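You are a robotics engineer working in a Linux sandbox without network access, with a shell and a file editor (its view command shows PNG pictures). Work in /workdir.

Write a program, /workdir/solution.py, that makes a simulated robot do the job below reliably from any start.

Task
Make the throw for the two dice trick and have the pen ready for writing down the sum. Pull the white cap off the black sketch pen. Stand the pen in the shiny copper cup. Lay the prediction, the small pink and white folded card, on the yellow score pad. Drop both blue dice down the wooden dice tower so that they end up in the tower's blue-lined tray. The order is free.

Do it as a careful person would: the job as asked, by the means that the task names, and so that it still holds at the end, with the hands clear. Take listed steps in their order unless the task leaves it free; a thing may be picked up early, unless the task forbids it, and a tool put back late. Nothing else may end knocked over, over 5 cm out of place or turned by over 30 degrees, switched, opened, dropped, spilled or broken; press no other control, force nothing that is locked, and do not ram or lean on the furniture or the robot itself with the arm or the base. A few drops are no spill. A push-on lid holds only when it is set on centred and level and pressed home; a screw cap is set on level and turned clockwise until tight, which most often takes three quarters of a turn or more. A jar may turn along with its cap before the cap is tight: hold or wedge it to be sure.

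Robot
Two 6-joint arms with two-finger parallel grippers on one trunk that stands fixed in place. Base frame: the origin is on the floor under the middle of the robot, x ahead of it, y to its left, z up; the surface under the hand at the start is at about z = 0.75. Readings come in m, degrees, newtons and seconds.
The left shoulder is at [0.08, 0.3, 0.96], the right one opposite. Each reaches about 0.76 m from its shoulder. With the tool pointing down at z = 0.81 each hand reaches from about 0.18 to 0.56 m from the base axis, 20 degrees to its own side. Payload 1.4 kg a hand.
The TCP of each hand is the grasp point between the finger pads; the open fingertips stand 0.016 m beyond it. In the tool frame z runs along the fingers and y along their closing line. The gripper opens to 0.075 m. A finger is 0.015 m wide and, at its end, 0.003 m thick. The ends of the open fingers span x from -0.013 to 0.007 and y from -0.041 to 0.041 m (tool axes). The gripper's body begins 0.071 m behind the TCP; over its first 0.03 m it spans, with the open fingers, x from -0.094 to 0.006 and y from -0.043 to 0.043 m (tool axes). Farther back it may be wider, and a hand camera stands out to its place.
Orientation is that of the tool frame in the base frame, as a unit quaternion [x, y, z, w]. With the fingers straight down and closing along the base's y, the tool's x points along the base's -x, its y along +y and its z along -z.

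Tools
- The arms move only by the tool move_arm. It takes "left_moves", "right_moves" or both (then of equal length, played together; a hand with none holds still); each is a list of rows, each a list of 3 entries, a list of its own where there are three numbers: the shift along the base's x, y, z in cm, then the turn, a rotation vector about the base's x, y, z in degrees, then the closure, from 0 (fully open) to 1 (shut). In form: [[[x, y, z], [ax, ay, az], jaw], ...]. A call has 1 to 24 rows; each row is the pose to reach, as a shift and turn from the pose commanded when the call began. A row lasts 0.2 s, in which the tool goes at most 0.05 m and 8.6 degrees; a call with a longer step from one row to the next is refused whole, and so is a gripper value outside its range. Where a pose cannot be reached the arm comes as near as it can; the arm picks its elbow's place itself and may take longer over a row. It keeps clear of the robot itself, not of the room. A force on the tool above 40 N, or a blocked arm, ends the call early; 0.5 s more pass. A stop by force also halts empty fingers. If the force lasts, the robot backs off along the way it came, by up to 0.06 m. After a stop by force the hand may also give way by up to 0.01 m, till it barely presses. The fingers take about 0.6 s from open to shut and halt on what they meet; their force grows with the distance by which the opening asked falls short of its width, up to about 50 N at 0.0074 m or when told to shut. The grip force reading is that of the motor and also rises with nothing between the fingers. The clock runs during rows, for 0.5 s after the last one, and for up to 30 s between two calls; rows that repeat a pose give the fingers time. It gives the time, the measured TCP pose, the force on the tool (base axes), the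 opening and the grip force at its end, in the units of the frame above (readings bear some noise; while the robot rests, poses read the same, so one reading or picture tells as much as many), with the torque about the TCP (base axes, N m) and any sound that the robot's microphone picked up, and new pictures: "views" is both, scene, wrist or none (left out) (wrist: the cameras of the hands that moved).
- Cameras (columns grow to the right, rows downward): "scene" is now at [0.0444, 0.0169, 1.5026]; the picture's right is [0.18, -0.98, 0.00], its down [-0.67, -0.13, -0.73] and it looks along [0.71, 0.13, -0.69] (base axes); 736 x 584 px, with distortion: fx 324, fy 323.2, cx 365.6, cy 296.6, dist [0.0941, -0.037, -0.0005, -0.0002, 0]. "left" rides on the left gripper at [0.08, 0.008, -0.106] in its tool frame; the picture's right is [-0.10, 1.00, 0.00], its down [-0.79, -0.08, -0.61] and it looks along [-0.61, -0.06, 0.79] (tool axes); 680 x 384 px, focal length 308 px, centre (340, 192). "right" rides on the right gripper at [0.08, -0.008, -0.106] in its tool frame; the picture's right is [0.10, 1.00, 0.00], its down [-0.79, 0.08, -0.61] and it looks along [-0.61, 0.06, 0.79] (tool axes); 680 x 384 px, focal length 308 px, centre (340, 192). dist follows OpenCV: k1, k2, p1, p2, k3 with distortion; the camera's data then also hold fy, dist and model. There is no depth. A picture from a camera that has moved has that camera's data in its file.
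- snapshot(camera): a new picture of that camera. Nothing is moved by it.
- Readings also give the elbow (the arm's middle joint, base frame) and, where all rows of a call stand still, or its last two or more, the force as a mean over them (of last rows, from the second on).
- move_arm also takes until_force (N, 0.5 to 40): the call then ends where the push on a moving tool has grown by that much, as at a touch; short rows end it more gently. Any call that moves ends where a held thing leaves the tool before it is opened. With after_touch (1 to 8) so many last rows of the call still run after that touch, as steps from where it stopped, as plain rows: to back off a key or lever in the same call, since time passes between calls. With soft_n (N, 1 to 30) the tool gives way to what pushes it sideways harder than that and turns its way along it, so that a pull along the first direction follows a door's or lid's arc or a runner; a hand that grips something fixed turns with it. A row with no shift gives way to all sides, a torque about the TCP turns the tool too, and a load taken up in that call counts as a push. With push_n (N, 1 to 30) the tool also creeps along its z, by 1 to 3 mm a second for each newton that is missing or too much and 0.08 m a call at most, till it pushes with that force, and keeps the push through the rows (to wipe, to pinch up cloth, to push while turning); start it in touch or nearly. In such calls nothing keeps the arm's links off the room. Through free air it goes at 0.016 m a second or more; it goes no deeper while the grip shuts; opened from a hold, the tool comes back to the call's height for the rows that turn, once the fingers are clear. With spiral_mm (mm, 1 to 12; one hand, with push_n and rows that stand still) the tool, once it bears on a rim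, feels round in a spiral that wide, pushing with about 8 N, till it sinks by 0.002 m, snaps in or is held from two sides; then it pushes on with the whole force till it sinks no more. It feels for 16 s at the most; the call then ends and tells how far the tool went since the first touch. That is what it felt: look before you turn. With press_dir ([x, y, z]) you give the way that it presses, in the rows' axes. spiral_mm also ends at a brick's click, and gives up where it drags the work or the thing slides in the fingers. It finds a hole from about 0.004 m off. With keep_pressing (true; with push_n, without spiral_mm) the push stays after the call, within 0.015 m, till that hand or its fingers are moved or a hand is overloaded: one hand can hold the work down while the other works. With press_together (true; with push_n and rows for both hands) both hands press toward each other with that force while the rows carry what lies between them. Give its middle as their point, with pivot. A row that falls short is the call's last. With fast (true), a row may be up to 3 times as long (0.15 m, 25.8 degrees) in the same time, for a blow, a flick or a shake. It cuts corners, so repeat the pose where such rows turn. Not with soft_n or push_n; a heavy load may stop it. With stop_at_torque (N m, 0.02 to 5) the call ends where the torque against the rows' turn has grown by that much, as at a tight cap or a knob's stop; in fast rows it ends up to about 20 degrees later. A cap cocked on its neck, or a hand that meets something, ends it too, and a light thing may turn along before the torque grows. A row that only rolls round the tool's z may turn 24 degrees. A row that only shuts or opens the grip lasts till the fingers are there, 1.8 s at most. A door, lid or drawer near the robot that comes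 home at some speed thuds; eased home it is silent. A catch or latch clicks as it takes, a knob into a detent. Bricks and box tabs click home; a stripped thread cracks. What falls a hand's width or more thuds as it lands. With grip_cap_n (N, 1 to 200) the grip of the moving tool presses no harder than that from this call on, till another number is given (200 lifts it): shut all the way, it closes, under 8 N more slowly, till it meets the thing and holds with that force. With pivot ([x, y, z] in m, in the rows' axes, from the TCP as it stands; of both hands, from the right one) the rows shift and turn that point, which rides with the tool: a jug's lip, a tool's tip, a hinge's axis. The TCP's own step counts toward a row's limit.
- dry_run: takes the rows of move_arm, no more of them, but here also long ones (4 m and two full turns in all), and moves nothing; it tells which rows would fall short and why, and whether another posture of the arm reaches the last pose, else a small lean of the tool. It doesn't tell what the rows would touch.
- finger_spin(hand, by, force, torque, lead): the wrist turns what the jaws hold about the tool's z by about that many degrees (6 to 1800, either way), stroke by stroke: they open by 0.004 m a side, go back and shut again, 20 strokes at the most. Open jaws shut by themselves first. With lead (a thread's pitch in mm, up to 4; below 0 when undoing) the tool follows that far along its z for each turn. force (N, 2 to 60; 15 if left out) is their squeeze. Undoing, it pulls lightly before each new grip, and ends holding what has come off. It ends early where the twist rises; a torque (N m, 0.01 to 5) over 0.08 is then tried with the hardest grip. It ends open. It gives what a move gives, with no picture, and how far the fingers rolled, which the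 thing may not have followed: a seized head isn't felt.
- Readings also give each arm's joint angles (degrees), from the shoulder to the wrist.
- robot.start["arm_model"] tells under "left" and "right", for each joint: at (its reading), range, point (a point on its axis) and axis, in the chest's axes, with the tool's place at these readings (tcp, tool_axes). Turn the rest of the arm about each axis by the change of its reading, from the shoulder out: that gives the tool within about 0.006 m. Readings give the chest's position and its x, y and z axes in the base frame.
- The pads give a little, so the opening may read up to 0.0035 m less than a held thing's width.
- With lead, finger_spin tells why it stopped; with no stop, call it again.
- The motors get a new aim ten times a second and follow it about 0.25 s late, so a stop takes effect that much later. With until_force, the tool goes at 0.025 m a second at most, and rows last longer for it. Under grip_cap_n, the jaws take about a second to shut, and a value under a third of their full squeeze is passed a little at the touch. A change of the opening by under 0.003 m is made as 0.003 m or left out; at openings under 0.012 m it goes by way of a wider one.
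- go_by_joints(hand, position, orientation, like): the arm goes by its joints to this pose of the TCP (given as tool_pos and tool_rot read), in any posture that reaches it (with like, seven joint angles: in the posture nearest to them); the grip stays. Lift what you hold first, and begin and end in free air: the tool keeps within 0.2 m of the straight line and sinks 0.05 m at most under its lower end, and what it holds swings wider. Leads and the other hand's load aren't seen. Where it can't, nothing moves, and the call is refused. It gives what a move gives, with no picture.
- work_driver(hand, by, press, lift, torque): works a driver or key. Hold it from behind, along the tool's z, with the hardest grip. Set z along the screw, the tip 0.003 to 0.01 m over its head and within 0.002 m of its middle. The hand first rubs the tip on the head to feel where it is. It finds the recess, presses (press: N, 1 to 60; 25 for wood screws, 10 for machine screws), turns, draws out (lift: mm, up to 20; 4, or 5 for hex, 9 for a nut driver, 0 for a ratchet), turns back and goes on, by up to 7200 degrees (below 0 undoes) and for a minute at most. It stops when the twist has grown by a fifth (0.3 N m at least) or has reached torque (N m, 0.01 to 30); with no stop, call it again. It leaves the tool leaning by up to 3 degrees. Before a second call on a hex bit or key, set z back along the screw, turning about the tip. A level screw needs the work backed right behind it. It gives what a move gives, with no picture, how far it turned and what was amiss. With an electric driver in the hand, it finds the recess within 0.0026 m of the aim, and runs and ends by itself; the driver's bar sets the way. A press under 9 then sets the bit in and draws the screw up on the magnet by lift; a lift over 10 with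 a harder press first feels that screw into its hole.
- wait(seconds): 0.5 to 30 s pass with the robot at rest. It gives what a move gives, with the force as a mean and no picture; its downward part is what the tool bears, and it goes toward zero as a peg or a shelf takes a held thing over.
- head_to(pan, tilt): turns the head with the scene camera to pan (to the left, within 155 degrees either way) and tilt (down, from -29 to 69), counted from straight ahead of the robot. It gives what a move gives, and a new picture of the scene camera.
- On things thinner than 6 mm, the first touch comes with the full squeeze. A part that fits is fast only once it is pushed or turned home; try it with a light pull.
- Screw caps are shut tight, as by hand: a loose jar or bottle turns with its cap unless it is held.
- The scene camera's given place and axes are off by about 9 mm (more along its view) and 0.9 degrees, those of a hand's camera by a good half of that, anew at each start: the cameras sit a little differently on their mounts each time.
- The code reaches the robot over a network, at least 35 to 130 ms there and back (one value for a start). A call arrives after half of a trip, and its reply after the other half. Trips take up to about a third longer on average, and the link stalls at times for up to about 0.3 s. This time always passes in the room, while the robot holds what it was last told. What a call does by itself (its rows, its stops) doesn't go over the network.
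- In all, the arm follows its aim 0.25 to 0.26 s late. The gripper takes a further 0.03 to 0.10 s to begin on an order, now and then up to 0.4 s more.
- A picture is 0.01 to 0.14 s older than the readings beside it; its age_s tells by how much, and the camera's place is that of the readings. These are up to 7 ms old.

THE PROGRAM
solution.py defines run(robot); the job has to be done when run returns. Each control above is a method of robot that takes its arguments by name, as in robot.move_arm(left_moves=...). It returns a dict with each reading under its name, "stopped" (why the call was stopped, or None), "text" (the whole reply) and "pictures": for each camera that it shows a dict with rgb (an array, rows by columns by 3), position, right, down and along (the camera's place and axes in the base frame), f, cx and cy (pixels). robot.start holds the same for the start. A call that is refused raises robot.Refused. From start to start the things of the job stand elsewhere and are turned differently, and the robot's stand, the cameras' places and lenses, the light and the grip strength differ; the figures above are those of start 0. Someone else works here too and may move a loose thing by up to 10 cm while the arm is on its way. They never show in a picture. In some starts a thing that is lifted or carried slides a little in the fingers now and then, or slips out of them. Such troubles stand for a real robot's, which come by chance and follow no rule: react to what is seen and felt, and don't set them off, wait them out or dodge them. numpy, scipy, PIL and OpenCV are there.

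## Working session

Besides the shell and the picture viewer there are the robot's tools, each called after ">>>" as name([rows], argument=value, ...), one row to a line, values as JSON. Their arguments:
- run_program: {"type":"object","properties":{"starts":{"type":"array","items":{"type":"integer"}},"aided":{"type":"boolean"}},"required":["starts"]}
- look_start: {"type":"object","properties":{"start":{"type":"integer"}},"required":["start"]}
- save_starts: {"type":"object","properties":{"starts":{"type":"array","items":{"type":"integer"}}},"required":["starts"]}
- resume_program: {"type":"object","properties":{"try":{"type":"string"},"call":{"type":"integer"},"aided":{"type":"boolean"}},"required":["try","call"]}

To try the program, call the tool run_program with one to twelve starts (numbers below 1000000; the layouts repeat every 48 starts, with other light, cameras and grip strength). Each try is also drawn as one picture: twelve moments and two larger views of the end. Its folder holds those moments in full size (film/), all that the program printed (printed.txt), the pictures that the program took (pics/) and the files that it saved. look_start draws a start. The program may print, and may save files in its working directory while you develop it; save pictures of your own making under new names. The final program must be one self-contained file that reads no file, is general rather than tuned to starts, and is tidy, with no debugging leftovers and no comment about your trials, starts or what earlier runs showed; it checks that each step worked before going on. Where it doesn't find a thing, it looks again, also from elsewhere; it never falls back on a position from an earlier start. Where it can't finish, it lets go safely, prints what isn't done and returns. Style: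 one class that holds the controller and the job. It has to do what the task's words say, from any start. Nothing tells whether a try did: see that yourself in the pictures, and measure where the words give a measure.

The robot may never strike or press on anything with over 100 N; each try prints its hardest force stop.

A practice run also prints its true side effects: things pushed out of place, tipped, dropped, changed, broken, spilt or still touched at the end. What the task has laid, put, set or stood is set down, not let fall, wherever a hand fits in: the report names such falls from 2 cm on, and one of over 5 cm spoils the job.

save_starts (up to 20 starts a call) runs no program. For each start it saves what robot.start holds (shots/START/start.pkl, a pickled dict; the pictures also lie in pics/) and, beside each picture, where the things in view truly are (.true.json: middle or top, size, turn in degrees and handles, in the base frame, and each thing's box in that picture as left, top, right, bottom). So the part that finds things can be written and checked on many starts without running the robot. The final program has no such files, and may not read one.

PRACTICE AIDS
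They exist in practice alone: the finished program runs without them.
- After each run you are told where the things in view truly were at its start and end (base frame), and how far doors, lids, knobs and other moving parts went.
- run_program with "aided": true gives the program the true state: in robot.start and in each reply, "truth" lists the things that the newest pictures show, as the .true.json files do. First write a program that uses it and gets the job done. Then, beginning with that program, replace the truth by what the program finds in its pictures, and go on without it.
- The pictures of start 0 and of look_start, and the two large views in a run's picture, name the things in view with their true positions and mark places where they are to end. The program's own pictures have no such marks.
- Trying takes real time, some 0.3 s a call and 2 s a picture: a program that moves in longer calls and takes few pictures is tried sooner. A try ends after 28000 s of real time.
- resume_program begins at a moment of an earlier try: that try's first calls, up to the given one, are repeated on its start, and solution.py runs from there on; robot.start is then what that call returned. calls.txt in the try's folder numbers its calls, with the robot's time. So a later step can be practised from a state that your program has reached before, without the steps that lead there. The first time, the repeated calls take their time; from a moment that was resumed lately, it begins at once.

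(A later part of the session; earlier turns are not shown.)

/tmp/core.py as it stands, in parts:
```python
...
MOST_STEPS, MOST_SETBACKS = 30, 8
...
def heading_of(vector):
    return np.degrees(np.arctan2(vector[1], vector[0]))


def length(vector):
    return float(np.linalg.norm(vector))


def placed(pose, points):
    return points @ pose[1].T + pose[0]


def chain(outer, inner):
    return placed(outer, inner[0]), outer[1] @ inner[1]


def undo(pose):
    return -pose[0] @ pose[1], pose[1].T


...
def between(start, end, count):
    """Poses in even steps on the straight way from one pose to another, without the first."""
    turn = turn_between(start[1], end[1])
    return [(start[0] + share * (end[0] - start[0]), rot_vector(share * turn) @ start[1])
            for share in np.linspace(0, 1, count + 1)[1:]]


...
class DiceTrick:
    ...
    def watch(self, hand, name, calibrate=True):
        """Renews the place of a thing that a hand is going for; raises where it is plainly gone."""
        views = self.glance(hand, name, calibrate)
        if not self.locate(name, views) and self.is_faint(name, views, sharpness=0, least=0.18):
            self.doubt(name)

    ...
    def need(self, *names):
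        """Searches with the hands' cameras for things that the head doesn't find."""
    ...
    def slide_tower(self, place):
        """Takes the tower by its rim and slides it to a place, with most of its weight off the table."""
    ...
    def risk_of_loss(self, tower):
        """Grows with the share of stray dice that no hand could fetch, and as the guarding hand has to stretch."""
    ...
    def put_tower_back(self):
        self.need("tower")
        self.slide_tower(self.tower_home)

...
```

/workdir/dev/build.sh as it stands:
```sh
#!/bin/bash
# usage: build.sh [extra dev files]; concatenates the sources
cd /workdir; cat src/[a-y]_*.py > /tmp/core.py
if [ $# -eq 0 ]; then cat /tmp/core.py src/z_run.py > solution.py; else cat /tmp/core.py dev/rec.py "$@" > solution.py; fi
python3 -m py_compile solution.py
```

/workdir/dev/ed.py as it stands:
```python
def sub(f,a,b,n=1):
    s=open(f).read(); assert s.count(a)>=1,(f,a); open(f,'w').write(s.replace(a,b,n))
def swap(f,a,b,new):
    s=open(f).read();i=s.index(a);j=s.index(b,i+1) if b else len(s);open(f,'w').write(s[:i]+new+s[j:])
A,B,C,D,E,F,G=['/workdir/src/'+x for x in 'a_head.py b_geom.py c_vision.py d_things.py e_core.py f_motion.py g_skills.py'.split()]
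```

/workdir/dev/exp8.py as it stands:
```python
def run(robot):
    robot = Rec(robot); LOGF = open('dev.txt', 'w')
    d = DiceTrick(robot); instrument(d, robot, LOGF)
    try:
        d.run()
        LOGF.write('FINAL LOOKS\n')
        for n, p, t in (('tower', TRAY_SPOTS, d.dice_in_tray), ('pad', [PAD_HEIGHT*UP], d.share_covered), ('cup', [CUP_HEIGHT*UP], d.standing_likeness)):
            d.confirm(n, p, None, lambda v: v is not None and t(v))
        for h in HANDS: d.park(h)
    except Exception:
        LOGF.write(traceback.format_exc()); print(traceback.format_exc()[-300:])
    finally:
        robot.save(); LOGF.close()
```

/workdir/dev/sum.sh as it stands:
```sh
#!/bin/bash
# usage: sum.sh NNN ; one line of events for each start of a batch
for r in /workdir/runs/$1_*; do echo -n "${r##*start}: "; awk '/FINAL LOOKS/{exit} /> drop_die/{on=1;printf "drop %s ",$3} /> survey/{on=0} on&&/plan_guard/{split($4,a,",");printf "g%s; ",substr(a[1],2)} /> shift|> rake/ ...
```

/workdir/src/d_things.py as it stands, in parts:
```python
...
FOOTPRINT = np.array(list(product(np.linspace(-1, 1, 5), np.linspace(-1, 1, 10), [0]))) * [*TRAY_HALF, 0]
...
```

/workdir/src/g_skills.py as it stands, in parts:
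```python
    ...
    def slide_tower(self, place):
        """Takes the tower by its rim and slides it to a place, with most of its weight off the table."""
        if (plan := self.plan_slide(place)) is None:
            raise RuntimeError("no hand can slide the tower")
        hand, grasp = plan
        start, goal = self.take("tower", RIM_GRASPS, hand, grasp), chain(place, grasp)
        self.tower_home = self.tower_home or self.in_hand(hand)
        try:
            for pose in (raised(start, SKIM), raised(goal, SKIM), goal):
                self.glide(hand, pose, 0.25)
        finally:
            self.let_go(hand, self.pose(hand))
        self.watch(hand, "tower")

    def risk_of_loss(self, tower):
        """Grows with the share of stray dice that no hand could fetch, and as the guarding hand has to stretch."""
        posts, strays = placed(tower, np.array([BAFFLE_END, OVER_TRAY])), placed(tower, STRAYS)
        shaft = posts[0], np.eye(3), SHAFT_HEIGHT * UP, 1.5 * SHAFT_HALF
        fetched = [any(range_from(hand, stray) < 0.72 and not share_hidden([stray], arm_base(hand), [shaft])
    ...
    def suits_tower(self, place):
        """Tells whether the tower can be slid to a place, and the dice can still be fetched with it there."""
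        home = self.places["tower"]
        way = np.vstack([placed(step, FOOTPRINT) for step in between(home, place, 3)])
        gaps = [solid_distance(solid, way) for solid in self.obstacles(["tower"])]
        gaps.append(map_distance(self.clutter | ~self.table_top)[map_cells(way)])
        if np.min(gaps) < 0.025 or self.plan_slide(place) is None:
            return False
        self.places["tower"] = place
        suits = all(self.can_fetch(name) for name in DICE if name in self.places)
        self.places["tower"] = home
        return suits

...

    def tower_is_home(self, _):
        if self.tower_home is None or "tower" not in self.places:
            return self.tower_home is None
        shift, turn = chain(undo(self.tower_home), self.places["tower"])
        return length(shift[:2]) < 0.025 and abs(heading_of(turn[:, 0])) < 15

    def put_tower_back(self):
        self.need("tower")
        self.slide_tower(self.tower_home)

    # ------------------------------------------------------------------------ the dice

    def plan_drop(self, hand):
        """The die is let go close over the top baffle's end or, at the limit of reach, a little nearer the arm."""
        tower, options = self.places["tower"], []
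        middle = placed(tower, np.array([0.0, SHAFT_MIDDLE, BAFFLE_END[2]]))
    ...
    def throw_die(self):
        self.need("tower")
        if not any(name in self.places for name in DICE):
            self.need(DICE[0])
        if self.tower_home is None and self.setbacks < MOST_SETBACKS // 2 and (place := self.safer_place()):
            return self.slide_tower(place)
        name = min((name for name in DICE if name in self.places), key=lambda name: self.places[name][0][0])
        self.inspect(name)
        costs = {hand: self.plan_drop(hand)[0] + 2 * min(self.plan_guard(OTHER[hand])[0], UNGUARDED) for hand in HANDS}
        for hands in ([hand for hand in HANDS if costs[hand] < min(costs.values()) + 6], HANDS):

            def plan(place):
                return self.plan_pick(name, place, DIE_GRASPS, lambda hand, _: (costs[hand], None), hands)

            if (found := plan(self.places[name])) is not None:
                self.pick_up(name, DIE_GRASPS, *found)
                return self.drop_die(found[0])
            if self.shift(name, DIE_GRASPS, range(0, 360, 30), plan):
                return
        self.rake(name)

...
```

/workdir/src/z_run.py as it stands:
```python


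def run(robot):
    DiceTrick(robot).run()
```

```bash
cd /workdir; cat > /tmp/e4.py <<'E'
exec(open('/workdir/dev/ed.py').read())
sub(G,'''        home = self.places["tower"]
        options, limit = [], self.risk_of_loss(home) - 0.25
''','''        home = self.tower_home or self.places["tower"]
        options, limit = [], self.risk_of_loss(self.places["tower"]) - 0.4
''')
sub(G,'''        self.watch(hand, "tower")

''','''        self.watch(hand, "tower")
        shift, turn = chain(undo(place), self.places["tower"])
        if length(shift[:2]) > 0.025 or abs(heading_of(turn[:, 0])) > 15:
            raise RuntimeError("the tower hasn't come along")

''')
sub(G,'''        home = self.places["tower"]
        way = np.vstack([placed(step, FOOTPRINT) for step in between(home, place, 3)])''','''        now = self.places["tower"]
        way = np.vstack([placed(step, FOOTPRINT) for step in between(now, place, 3)])''')
sub(G,'self.places["tower"] = home\n','self.places["tower"] = now\n')
swap(G,'    def tower_is_home','    # ------------------------------------------------------------------------ the dice','''    def put_tower_back(self):
        self.need("tower")
        self.slide_tower(self.tower_home)
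        self.tower_home = None

    def tower_is_home(self, _):
        return self.tower_home is None

''')
sub(G,'if self.tower_home is None and self.setbacks < MOST_SETBACKS // 2 and (place','if self.setbacks < MOST_SETBACKS // 2 and (place')
E
python3 /tmp/e4.py; sed -i 's#/> shift|> rake/#/> shift|> rake|> slide_tower/#' dev/sum.sh; awk 'length>120' src/*.py; dev/build.sh dev/exp8.py
```

```text
(no output)
```

>>> run_program(starts=[24044,24049,24071,24029,24032,24079,24011,24021], aided=false)

```text
start 24044: the program ran to its end; ended at 665 s after 253 calls; force stops 0; side effects: none; picture: runs/054_start24044/film.png
truly, at the start (base frame, m): black sketch pen middle [0.445, 0.044, 0.755], turned -85.0 degrees; folded card middle [0.572, 0.286, 0.75], turned 18.0 degrees; score pad middle [0.73, 0.111, 0.754], turned -111.0 degrees; blue die middle [0.467, -0.111, 0.759], turned 75.0 degrees; dice tower middle [0.638, -0.314, 0.865], turned 126.0 degrees; blue die middle [0.721, -0.057, 0.759], turned 72.0 degrees; conjuring cup middle [0.52, 0.207, 0.79], turned 8.0 degrees; folded card leaf middle [0.574, 0.279, 0.764], turned to 0.3 degrees (shut -50.0, open 120.0); pen cap middle [0.44, 0.101, 0.755], turned -85.0 degrees; dice drawer middle [0.529, 0.5, 0.643], slid to 0.0 (shut 0.0, open 0.3); white die middle [0.635, 0.595, 0.758], turned -40.0 degrees; paper drawer middle [0.529, -0.6, 0.643], slid to 0.0 (shut 0.0, open 0.3); dice tray middle [0.445, 0.685, 0.769], turned -88.0 degrees; white die middle [0.6, 0.65, 0.758], turned -78.0 degrees
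truly, at the end (base frame, m): black sketch pen middle [0.519, 0.207, 0.818], turned -121.0 degrees; folded card middle [0.722, 0.118, 0.758], turned 32.0 degrees; score pad middle [0.73, 0.111, 0.754], turned -111.0 degrees; blue die middle [0.65, -0.302, 0.765], turned -93.0 degrees; dice tower middle [0.629, -0.309, 0.865], turned 126.0 degrees; blue die middle [0.704, -0.229, 0.765], turned -17.0 degrees; dice tray middle [0.445, 0.685, 0.769], turned -88.0 degrees
truly, parts that move: folded card leaf turns from -50 (shut) to 120 (open) degrees: 0.3 at the start, -3.6 to 1.2 on the way, -2.3 at the end; dice drawer slides from 0 (shut) to 300 (open) mm: 0 at the start, 0 to 0 on the way, 0 at the end; paper drawer slides from 0 (shut) to 300 (open) mm: 0 at the start, 0 to 0 on the way, 0 at the end; card box tongue turns from 0 (shut) to 95 (open) degrees: -7 at the start, -7 to -7 on the way, -7 at the end; card box flap turns from 0 (shut) to 90 (open) degrees: 37 at the start, 37 to 37 on the way, 37 at the end; number nine tile turns from 0 (shut) to 118 (open) degrees: -0 at the start, -0 to -0 on the way, -0 at the end; number eight tile turns from 0 (shut) to 118 (open) degrees: -0 at the start, -0 to -0 on the way, -0 at the end; number seven tile turns from 0 (shut) to 118 (open) degrees: -0 at the start, -0 to -0 on the way, -0 at the end
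Done: both dice down the tower, into its tray
Done: the tower in its place
Done: the card on the pad
Done: the cap off the pen and the pen in the cup

start 24049: the program ran to its end; ended at 675 s after 268 calls; force stops 0; side effects: none; picture: runs/054_start24049/film.png
truly, at the start (base frame, m): black sketch pen middle [0.395, 0.044, 0.755], turned -85.0 degrees; copper cup top [0.523, 0.268, 0.754], turned 41.0 degrees; folded card middle [0.425, 0.218, 0.75], turned -178.0 degrees; score pad middle [0.648, 0.022, 0.754], turned -123.0 degrees; blue die middle [0.395, -0.07, 0.759], turned 75.0 degrees; dice tower middle [0.677, -0.336, 0.865], turned 23.0 degrees; blue die middle [0.715, -0.148, 0.759], turned -17.0 degrees; folded card leaf middle [0.425, 0.225, 0.764], turned to 0.3 degrees (shut -50.0, open 120.0); conjuring cup middle [0.523, 0.268, 0.79], turned 41.0 degrees; pen cap middle [0.39, 0.101, 0.755], turned -85.0 degrees; dice drawer middle [0.479, 0.5, 0.643], slid to 0.0 (shut 0.0, open 0.3); white die middle [0.585, 0.595, 0.758], turned -40.0 degrees; white die middle [0.55, 0.65, 0.758], turned -78.0 degrees; dice tray middle [0.395, 0.685, 0.769], turned -88.0 degrees; white die middle [0.615, 0.65, 0.758], turned -110.0 degrees
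truly, at the end (base frame, m): black sketch pen middle [0.523, 0.267, 0.818], turned -120.0 degrees; copper cup top [0.523, 0.268, 0.754], turned 41.0 degrees; folded card middle [0.631, 0.018, 0.758], turned 132.0 degrees; score pad middle [0.648, 0.022, 0.754], turned -123.0 degrees; blue die middle [0.68, -0.393, 0.765], turned 30.0 degrees; dice tower middle [0.668, -0.336, 0.865], turned 20.0 degrees; blue die middle [0.672, -0.356, 0.765], turned 144.0 degrees; dice tray middle [0.395, 0.685, 0.769], turned -88.0 degrees; paper drawer middle [0.479, -0.6, 0.643], slid to 0.0 (shut 0.0, open 0.3); white die middle [0.55, 0.65, 0.758], turned -78.0 degrees; dice drawer middle [0.479, 0.5, 0.643], slid to 0.0 (shut 0.0, open 0.3)
truly, parts that move: folded card leaf turns from -50 (shut) to 120 (open) degrees: 0.3 at the start, 0.3 to 1.8 on the way, 0.9 at the end; dice drawer slides from 0 (shut) to 300 (open) mm: 0 at the start, 0 to 0 on the way, 0 at the end; card box tongue turns from 0 (shut) to 95 (open) degrees: -7 at the start, -7 to -7 on the way, -7 at the end; card box flap turns from 0 (shut) to 90 (open) degrees: 37 at the start, 37 to 37 on the way, 37 at the end; paper drawer slides from 0 (shut) to 300 (open) mm: 0 at the start, 0 to 0 on the way, 0 at the end; card box right tab turns from 90 (shut) to 95 (open) degrees: 80 at the start, 80 to 80 on the way, 80 at the end; dice cage turns from 0 (shut) to 180 (open) degrees: 0 at the start, 0 to 0 on the way, 0 at the end; number nine tile turns from 0 (shut) to 118 (open) degrees: -0 at the start, -0 to -0 on the way, -0 at the end
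Done: both dice down the tower, into its tray
Done: the tower in its place
Done: the card on the pad
Done: the cap off the pen and the pen in the cup

start 24071: the program ran to its end; ended at 642 s after 242 calls; force stops 0; side effects: none; picture: runs/054_start24071/film.png
truly, at the start (base frame, m): black sketch pen middle [0.445, 0.094, 0.755], turned -85.0 degrees; folded card middle [0.56, 0.214, 0.75], turned -59.0 degrees; score pad middle [0.727, 0.138, 0.754], turned -64.0 degrees; blue die middle [0.523, 0.093, 0.759], turned 160.0 degrees; dice tower middle [0.712, -0.231, 0.865], turned 103.0 degrees; blue die middle [0.674, -0.043, 0.759], turned -135.0 degrees; conjuring cup middle [0.429, 0.264, 0.79], turned 3.0 degrees; pen cap middle [0.44, 0.151, 0.755], turned -85.0 degrees; folded card leaf middle [0.553, 0.211, 0.764], turned to 0.3 degrees (shut -50.0, open 120.0); paper drawer middle [0.529, -0.55, 0.643], slid to 0.0 (shut 0.0, open 0.3); dice drawer middle [0.529, 0.55, 0.643], slid to 0.0 (shut 0.0, open 0.3); white die middle [0.635, 0.645, 0.758], turned -40.0 degrees
truly, at the end (base frame, m): black sketch pen middle [0.429, 0.268, 0.818], turned -119.0 degrees; copper cup top [0.429, 0.264, 0.754], turned 3.0 degrees; folded card middle [0.724, 0.146, 0.758], turned -19.0 degrees; score pad middle [0.727, 0.138, 0.754], turned -64.0 degrees; blue die middle [0.816, -0.226, 0.765], turned 42.0 degrees; dice tower middle [0.697, -0.23, 0.865], turned 105.0 degrees; dice tray middle [0.445, 0.735, 0.769], turned -88.0 degrees; conjuring cup middle [0.429, 0.264, 0.79], turned 3.0 degrees
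truly, parts that move: folded card leaf turns from -50 (shut) to 120 (open) degrees: 0.3 at the start, 0.3 to 3.9 on the way, 0.8 at the end; paper drawer slides from 0 (shut) to 300 (open) mm: 0 at the start, 0 to 0 on the way, 0 at the end; dice drawer slides from 0 (shut) to 300 (open) mm: 0 at the start, 0 to 0 on the way, 0 at the end; card box tongue turns from 0 (shut) to 95 (open) degrees: -7 at the start, -7 to -7 on the way, -7 at the end; number nine tile turns from 0 (shut) to 118 (open) degrees: -0 at the start, -0 to -0 on the way, -0 at the end; card box flap turns from 0 (shut) to 90 (open) degrees: 37 at the start, 37 to 37 on the way, 37 at the end
Done: both dice down the tower, into its tray
Done: the tower in its place
Done: the card on the pad
Done: the cap off the pen and the pen in the cup

start 24029: the program ran to its end; ended at 730 s after 288 calls; force stops 0; side effects: none; picture: runs/054_start24029/film.png
truly, at the start (base frame, m): black sketch pen middle [0.445, 0.094, 0.755], turned -85.0 degrees; copper cup top [0.402, 0.299, 0.754], turned 113.0 degrees; folded card middle [0.546, 0.222, 0.75], turned 10.0 degrees; score pad middle [0.634, 0.082, 0.754], turned 73.0 degrees; blue die middle [0.523, -0.151, 0.759], turned -65.0 degrees; dice tower middle [0.691, -0.284, 0.865], turned -17.0 degrees; blue die middle [0.703, -0.082, 0.759], turned 173.0 degrees; conjuring cup middle [0.402, 0.299, 0.79], turned 113.0 degrees; pen cap middle [0.44, 0.151, 0.755], turned -85.0 degrees; folded card leaf middle [0.548, 0.215, 0.764], turned to 0.3 degrees (shut -50.0, open 120.0); paper drawer middle [0.529, -0.55, 0.643], slid to 0.0 (shut 0.0, open 0.3); dice drawer middle [0.529, 0.55, 0.643], slid to 0.0 (shut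 0.0, open 0.3); white die middle [0.635, 0.645, 0.758], turned -40.0 degrees
truly, at the end (base frame, m): black sketch pen middle [0.402, 0.3, 0.818], turned 103.0 degrees; copper cup top [0.402, 0.299, 0.754], turned 113.0 degrees; folded card middle [0.653, 0.091, 0.758], turned -14.0 degrees; score pad middle [0.634, 0.082, 0.754], turned 72.0 degrees; dice tower middle [0.693, -0.276, 0.865], turned -16.0 degrees; blue die middle [0.675, -0.363, 0.765], turned -102.0 degrees; dice tray middle [0.445, 0.735, 0.769], turned -88.0 degrees; conjuring cup middle [0.402, 0.299, 0.79], turned 113.0 degrees
truly, parts that move: folded card leaf turns from -50 (shut) to 120 (open) degrees: 0.3 at the start, 0.3 to 4.9 on the way, 0.8 at the end; paper drawer slides from 0 (shut) to 300 (open) mm: 0 at the start, 0 to 0 on the way, 0 at the end; dice drawer slides from 0 (shut) to 300 (open) mm: 0 at the start, 0 to 0 on the way, 0 at the end; card box tongue turns from 0 (shut) to 95 (open) degrees: -7 at the start, -7 to -7 on the way, -7 at the end; card box flap turns from 0 (shut) to 90 (open) degrees: 37 at the start, 37 to 37 on the way, 37 at the end; card box right tab turns from 90 (shut) to 95 (open) degrees: 80 at the start, 80 to 80 on the way, 80 at the end
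Done: both dice down the tower, into its tray
Done: the tower in its place
Done: the card on the pad
Done: the cap off the pen and the pen in the cup

start 24032: the program ran to its end; ended at 993 s after 363 calls; force stops 0; side effects: none; picture: runs/054_start24032/film.png
truly, at the start (base frame, m): black sketch pen middle [0.445, 0.044, 0.755], turned -85.0 degrees; folded card middle [0.532, 0.221, 0.75], turned -132.0 degrees; score pad middle [0.733, 0.046, 0.754], turned 157.0 degrees; blue die middle [0.559, -0.046, 0.759], turned 8.0 degrees; dice tower middle [0.691, -0.302, 0.865], turned -10.0 degrees; blue die middle [0.602, -0.085, 0.759], turned -108.0 degrees; conjuring cup middle [0.373, 0.177, 0.79], turned 76.0 degrees; folded card leaf middle [0.527, 0.226, 0.764], turned to 0.3 degrees (shut -50.0, open 120.0); pen cap middle [0.44, 0.101, 0.755], turned -85.0 degrees; dice drawer middle [0.529, 0.5, 0.643], slid to 0.0 (shut 0.0, open 0.3); white die middle [0.635, 0.595, 0.758], turned -40.0 degrees; paper drawer middle [0.529, -0.6, 0.643], slid to 0.0 (shut 0.0, open 0.3); dice tray middle [0.445, 0.685, 0.769], turned -88.0 degrees; white die middle [0.6, 0.65, 0.758], turned -78.0 degrees
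truly, at the end (base frame, m): black sketch pen middle [0.38, 0.202, 0.815], turned 80.0 degrees; copper cup top [0.373, 0.177, 0.754], turned 76.0 degrees; folded card middle [0.717, 0.056, 0.758], turned 161.0 degrees; score pad middle [0.733, 0.046, 0.754], turned 157.0 degrees; blue die middle [0.64, -0.386, 0.765], turned -84.0 degrees; dice tower middle [0.69, -0.291, 0.865], turned -8.0 degrees; blue die middle [0.661, -0.392, 0.765], turned -92.0 degrees; dice tray middle [0.445, 0.685, 0.769], turned -88.0 degrees
truly, parts that move: folded card leaf turns from -50 (shut) to 120 (open) degrees: 0.3 at the start, -2.3 to 1.2 on the way, 1.2 at the end; dice drawer slides from 0 (shut) to 300 (open) mm: 0 at the start, 0 to 0 on the way, 0 at the end; paper drawer slides from 0 (shut) to 300 (open) mm: 0 at the start, 0 to 0 on the way, 0 at the end; card box tongue turns from 0 (shut) to 95 (open) degrees: -7 at the start, -7 to -7 on the way, -7 at the end; card box flap turns from 0 (shut) to 90 (open) degrees: 37 at the start, 37 to 37 on the way, 37 at the end; card box right tab turns from 90 (shut) to 95 (open) degrees: 80 at the start, 80 to 80 on the way, 80 at the end; number nine tile turns from 0 (shut) to 118 (open) degrees: -0 at the start, -0 to -0 on the way, -0 at the end
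Setback: the first die is nowhere to be seen
Setback: the first die is nowhere to be seen
Setback: the card has been moved
Done: both dice down the tower, into its tray
Done: the tower in its place
Done: the card on the pad
Done: the cap off the pen and the pen in the cup

start 24079: the program ran to its end; ended at 678 s after 260 calls; force stops 0; side effects: none; picture: runs/054_start24079/film.png
truly, at the start (base frame, m): black sketch pen middle [0.395, 0.044, 0.755], turned -85.0 degrees; folded card middle [0.502, 0.285, 0.75], turned 42.0 degrees; score pad middle [0.595, 0.157, 0.754], turned -85.0 degrees; blue die middle [0.519, -0.141, 0.759], turned -136.0 degrees; dice tower middle [0.641, -0.325, 0.865], turned 69.0 degrees; blue die middle [0.662, -0.037, 0.759], turned -177.0 degrees; conjuring cup middle [0.416, 0.213, 0.79], turned 168.0 degrees; folded card leaf middle [0.507, 0.279, 0.764], turned to 0.3 degrees (shut -50.0, open 120.0); pen cap middle [0.39, 0.101, 0.755], turned -85.0 degrees; dice drawer middle [0.479, 0.5, 0.643], slid to 0.0 (shut 0.0, open 0.3); white die middle [0.585, 0.595, 0.758], turned -40.0 degrees; dice tray middle [0.395, 0.685, 0.769], turned -88.0 degrees; white die middle [0.615, 0.65, 0.758], turned -110.0 degrees
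truly, at the end (base frame, m): black sketch pen middle [0.416, 0.216, 0.818], turned -121.0 degrees; copper cup top [0.416, 0.213, 0.754], turned 168.0 degrees; folded card middle [0.574, 0.156, 0.758], turned -125.0 degrees; score pad middle [0.595, 0.157, 0.754], turned -85.0 degrees; blue die middle [0.687, -0.4, 0.765], turned 161.0 degrees; dice tower middle [0.634, -0.338, 0.865], turned 69.0 degrees; dice tray middle [0.395, 0.685, 0.769], turned -88.0 degrees; white die middle [0.55, 0.65, 0.758], turned -78.0 degrees; dice drawer middle [0.479, 0.5, 0.643], slid to 0.0 (shut 0.0, open 0.3); conjuring cup middle [0.416, 0.213, 0.79], turned 168.0 degrees
truly, parts that move: folded card leaf turns from -50 (shut) to 120 (open) degrees: 0.3 at the start, 0.3 to 1.3 on the way, 1.3 at the end; dice drawer slides from 0 (shut) to 300 (open) mm: 0 at the start, 0 to 0 on the way, 0 at the end; card box tongue turns from 0 (shut) to 95 (open) degrees: -7 at the start, -7 to -7 on the way, -7 at the end; card box flap turns from 0 (shut) to 90 (open) degrees: 37 at the start, 37 to 37 on the way, 37 at the end; paper drawer slides from 0 (shut) to 300 (open) mm: 0 at the start, 0 to 0 on the way, 0 at the end; number nine tile turns from 0 (shut) to 118 (open) degrees: -0 at the start, -0 to -0 on the way, -0 at the end; number eight tile turns from 0 (shut) to 118 (open) degrees: -0 at the start, -0 to -0 on the way, -0 at the end; number seven tile turns from 0 (shut) to 118 (open) degrees: -0 at the start, -0 to -0 on the way, -0 at the end
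Done: both dice down the tower, into its tray
Done: the tower in its place
Done: the card on the pad
Done: the cap off the pen and the pen in the cup

start 24011: the program ran to its end; ended at 617 s after 238 calls; force stops 0; side effects: none; picture: runs/054_start24011/film.png
truly, at the start (base frame, m): black sketch pen middle [0.345, 0.044, 0.755], turned -85.0 degrees; copper cup top [0.41, 0.1, 0.754], turned 176.0 degrees; folded card middle [0.423, 0.283, 0.75], turned -63.0 degrees; score pad middle [0.651, 0.063, 0.754], turned -142.0 degrees; blue die middle [0.364, -0.079, 0.759], turned 113.0 degrees; dice tower middle [0.543, -0.385, 0.865], turned 133.0 degrees; blue die middle [0.585, -0.125, 0.759], turned -180.0 degrees; folded card leaf middle [0.416, 0.28, 0.764], turned to 0.3 degrees (shut -50.0, open 120.0); conjuring cup middle [0.41, 0.1, 0.79], turned 176.0 degrees; pen cap middle [0.34, 0.101, 0.755], turned -85.0 degrees; dice drawer middle [0.429, 0.5, 0.643], slid to 0.0 (shut 0.0, open 0.3); white die middle [0.535, 0.595, 0.758], turned -40.0 degrees; white die middle [0.5, 0.65, 0.758], turned -78.0 degrees; dice tray middle [0.345, 0.685, 0.769], turned -88.0 degrees; white die middle [0.565, 0.65, 0.758], turned -110.0 degrees; card box tongue middle [0.794, -0.286, 0.769], turned to -7.0 degrees (shut 0.0, open 95.0)
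truly, at the end (base frame, m): black sketch pen middle [0.428, 0.118, 0.815], turned -139.0 degrees; score pad middle [0.651, 0.063, 0.754], turned -142.0 degrees; blue die middle [0.628, -0.336, 0.765], turned -137.0 degrees; dice tower middle [0.533, -0.375, 0.865], turned 131.0 degrees; blue die middle [0.601, -0.28, 0.765], turned -52.0 degrees; dice tray middle [0.345, 0.685, 0.769], turned -88.0 degrees; white die middle [0.5, 0.65, 0.758], turned -78.0 degrees; paper drawer middle [0.429, -0.6, 0.643], slid to 0.0 (shut 0.0, open 0.3); dice drawer middle [0.429, 0.5, 0.643], slid to 0.0 (shut 0.0, open 0.3); white die middle [0.535, 0.595, 0.758], turned -40.0 degrees
truly, parts that move: folded card leaf turns from -50 (shut) to 120 (open) degrees: 0.3 at the start, -0.1 to 1 on the way, 1 at the end; dice drawer slides from 0 (shut) to 300 (open) mm: 0 at the start, 0 to 0 on the way, 0 at the end; card box tongue turns from 0 (shut) to 95 (open) degrees: -7 at the start, -7 to -7 on the way, -7 at the end; card box flap turns from 0 (shut) to 90 (open) degrees: 37 at the start, 37 to 37 on the way, 37 at the end; paper drawer slides from 0 (shut) to 300 (open) mm: 0 at the start, 0 to 0 on the way, 0 at the end; card box right tab turns from 90 (shut) to 95 (open) degrees: 80 at the start, 80 to 80 on the way, 80 at the end; number nine tile turns from 0 (shut) to 118 (open) degrees: -0 at the start, -0 to -0 on the way, -0 at the end; number eight tile turns from 0 (shut) to 118 (open) degrees: -0 at the start, -0 to -0 on the way, -0 at the end
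Done: both dice down the tower, into its tray
Done: the tower in its place
Done: the card on the pad
Done: the cap off the pen and the pen in the cup

start 24021: the program ran to its end; ended at 596 s after 236 calls; force stops 0; side effects: none; picture: runs/054_start24021/film.png
truly, at the start (base frame, m): black sketch pen middle [0.445, 0.094, 0.755], turned -85.0 degrees; copper cup top [0.492, 0.246, 0.754], turned 10.0 degrees; folded card middle [0.595, 0.367, 0.75], turned 120.0 degrees; score pad middle [0.596, 0.048, 0.754], turned -39.0 degrees; blue die middle [0.581, -0.091, 0.759], turned -101.0 degrees; dice tower middle [0.667, -0.31, 0.865], turned 169.0 degrees; blue die middle [0.716, -0.061, 0.759], turned 56.0 degrees; conjuring cup middle [0.492, 0.246, 0.79], turned 10.0 degrees; pen cap middle [0.44, 0.151, 0.755], turned -85.0 degrees; folded card leaf middle [0.602, 0.371, 0.764], turned to 0.3 degrees (shut -50.0, open 120.0); paper drawer middle [0.529, -0.55, 0.643], slid to 0.0 (shut 0.0, open 0.3); dice drawer middle [0.529, 0.55, 0.643], slid to 0.0 (shut 0.0, open 0.3); white die middle [0.635, 0.645, 0.758], turned -40.0 degrees
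truly, at the end (base frame, m): black sketch pen middle [0.493, 0.249, 0.818], turned 102.0 degrees; copper cup top [0.492, 0.246, 0.754], turned 10.0 degrees; folded card middle [0.58, 0.031, 0.758], turned 136.0 degrees; score pad middle [0.596, 0.048, 0.754], turned -39.0 degrees; dice tower middle [0.664, -0.302, 0.865], turned 170.0 degrees; blue die middle [0.69, -0.284, 0.765], turned 78.0 degrees; dice tray middle [0.445, 0.735, 0.769], turned -88.0 degrees
truly, parts that move: folded card leaf turns from -50 (shut) to 120 (open) degrees: 0.3 at the start, 0.3 to 1.7 on the way, 0.6 at the end; paper drawer slides from 0 (shut) to 300 (open) mm: 0 at the start, 0 to 0 on the way, 0 at the end; dice drawer slides from 0 (shut) to 300 (open) mm: 0 at the start, 0 to 0 on the way, 0 at the end; card box tongue turns from 0 (shut) to 95 (open) degrees: -7 at the start, -7 to -7 on the way, -7 at the end; card box flap turns from 0 (shut) to 90 (open) degrees: 37 at the start, 37 to 37 on the way, 37 at the end; card box right tab turns from 90 (shut) to 95 (open) degrees: 80 at the start, 80 to 80 on the way, 80 at the end; number nine tile turns from 0 (shut) to 118 (open) degrees: -0 at the start, -0 to -0 on the way, -0 at the end; number eight tile turns from 0 (shut) to 118 (open) degrees: -0 at the start, -0 to -0 on the way, -0 at the end
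Done: both dice down the tower, into its tray
Done: the tower in its place
Done: the card on the pad
Done: the cap off the pen and the pen in the cup
```

```bash
cd /workdir; ls; ls src dev; cat dev/build.sh; dev/sum.sh 054 | head -150
```

```text
__pycache__
dev
pics
runs
shots
solution.py
src
start0
view
dev:
__pycache__
build.sh
c_cup.py
camerr.py
dsim.py
dsim2.py
dsim3.py
ed.py
ends.py
exp1.py
exp10.py
exp11.py
exp12.py
exp13.py
exp14.py
exp15.py
exp16.py
exp17.py
exp18.py
exp2.py
exp3.py
exp4.py
exp5.py
exp6.py
exp7.py
exp8.py
exp9.py
exp_base.py
featt.py
fing.pkl
fing0.py
fit0.py
fit1.py
kin.py
lg.sh
load.py
mk.sh
mock.py
mont.py
reach.py
rec.py
reg0.py
sum.sh
summ.py
t_body.py
t_body2.py
t_body3.py
t_card.py
t_card2.py
t_count.py
t_cup.py
t_d2.py
t_droop.py
t_droop2.py
t_droop3.py
t_drop.py
t_esc.py
t_esc2.py
t_esc3.py
t_find.py
t_fing.py
t_g10.py
t_g4.py
t_g5.py
t_g6.py
t_g7.py
t_g8.py
t_g9.py
t_move.py
t_move2.py
t_pad.py
t_plan.py
t_rod.py
t_see.py
t_see2.py
t_shield.py
t_shield2.py
t_shield3.py
t_slide.py
t_sup.py
t_surv.py
t_thin.py
t_thin0.py
t_thin2.py
util.py
v.py

src:
a_head.py
b_geom.py
c_vision.py
d_things.py
e_core.py
f_motion.py
g_skills.py
z_run.py
#!/bin/bash
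# usage: build.sh [extra dev files]; concatenates the sources
cd /workdir; cat src/[a-y]_*.py > /tmp/core.py
if [ $# -eq 0 ]; then cat /tmp/core.py src/z_run.py > solution.py; else cat /tmp/core.py dev/rec.py "$@" > solution.py; fi
python3 -m py_compile solution.py
24011: slide_tower [459,; drop right g1.988; drop right g2.01; slide_tower [549,; | counts  | stand 0.8408
24021: slide_tower [577,; drop right g3.691; drop right g2.875; slide_tower [662,; | counts  | stand 0.9121
24029: slide_tower [602,; shift first; drop left g1.93; shift first; drop left g1.93; slide_tower [691,; | counts  | stand 1
24032: slide_tower [572,; drop left g1.93; shift first; drop left g1.93; TROUBLE the first die is nowhere to be seen #162; TROUBLE the first die is nowhere to be seen #192; slide_tower [690,; shift card; TROUBLE the card has been moved #242; | counts  | stand 0.8689
24044: slide_tower [540,; drop right g4.265; shift first; shift first; rake first; drop right g4.793; slide_tower [626,; | counts  | stand 1
24049: slide_tower [537,; drop left g1.964; shift first; drop left g1.933; slide_tower [654,; | counts  | stand 1
24071: slide_tower [491,; drop right g4.787; drop right g4.787; slide_tower [695,; | counts  | stand 1
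24079: slide_tower [489,; drop left g2.328; drop left g2.361; slide_tower [639,; | counts  | stand 1
```

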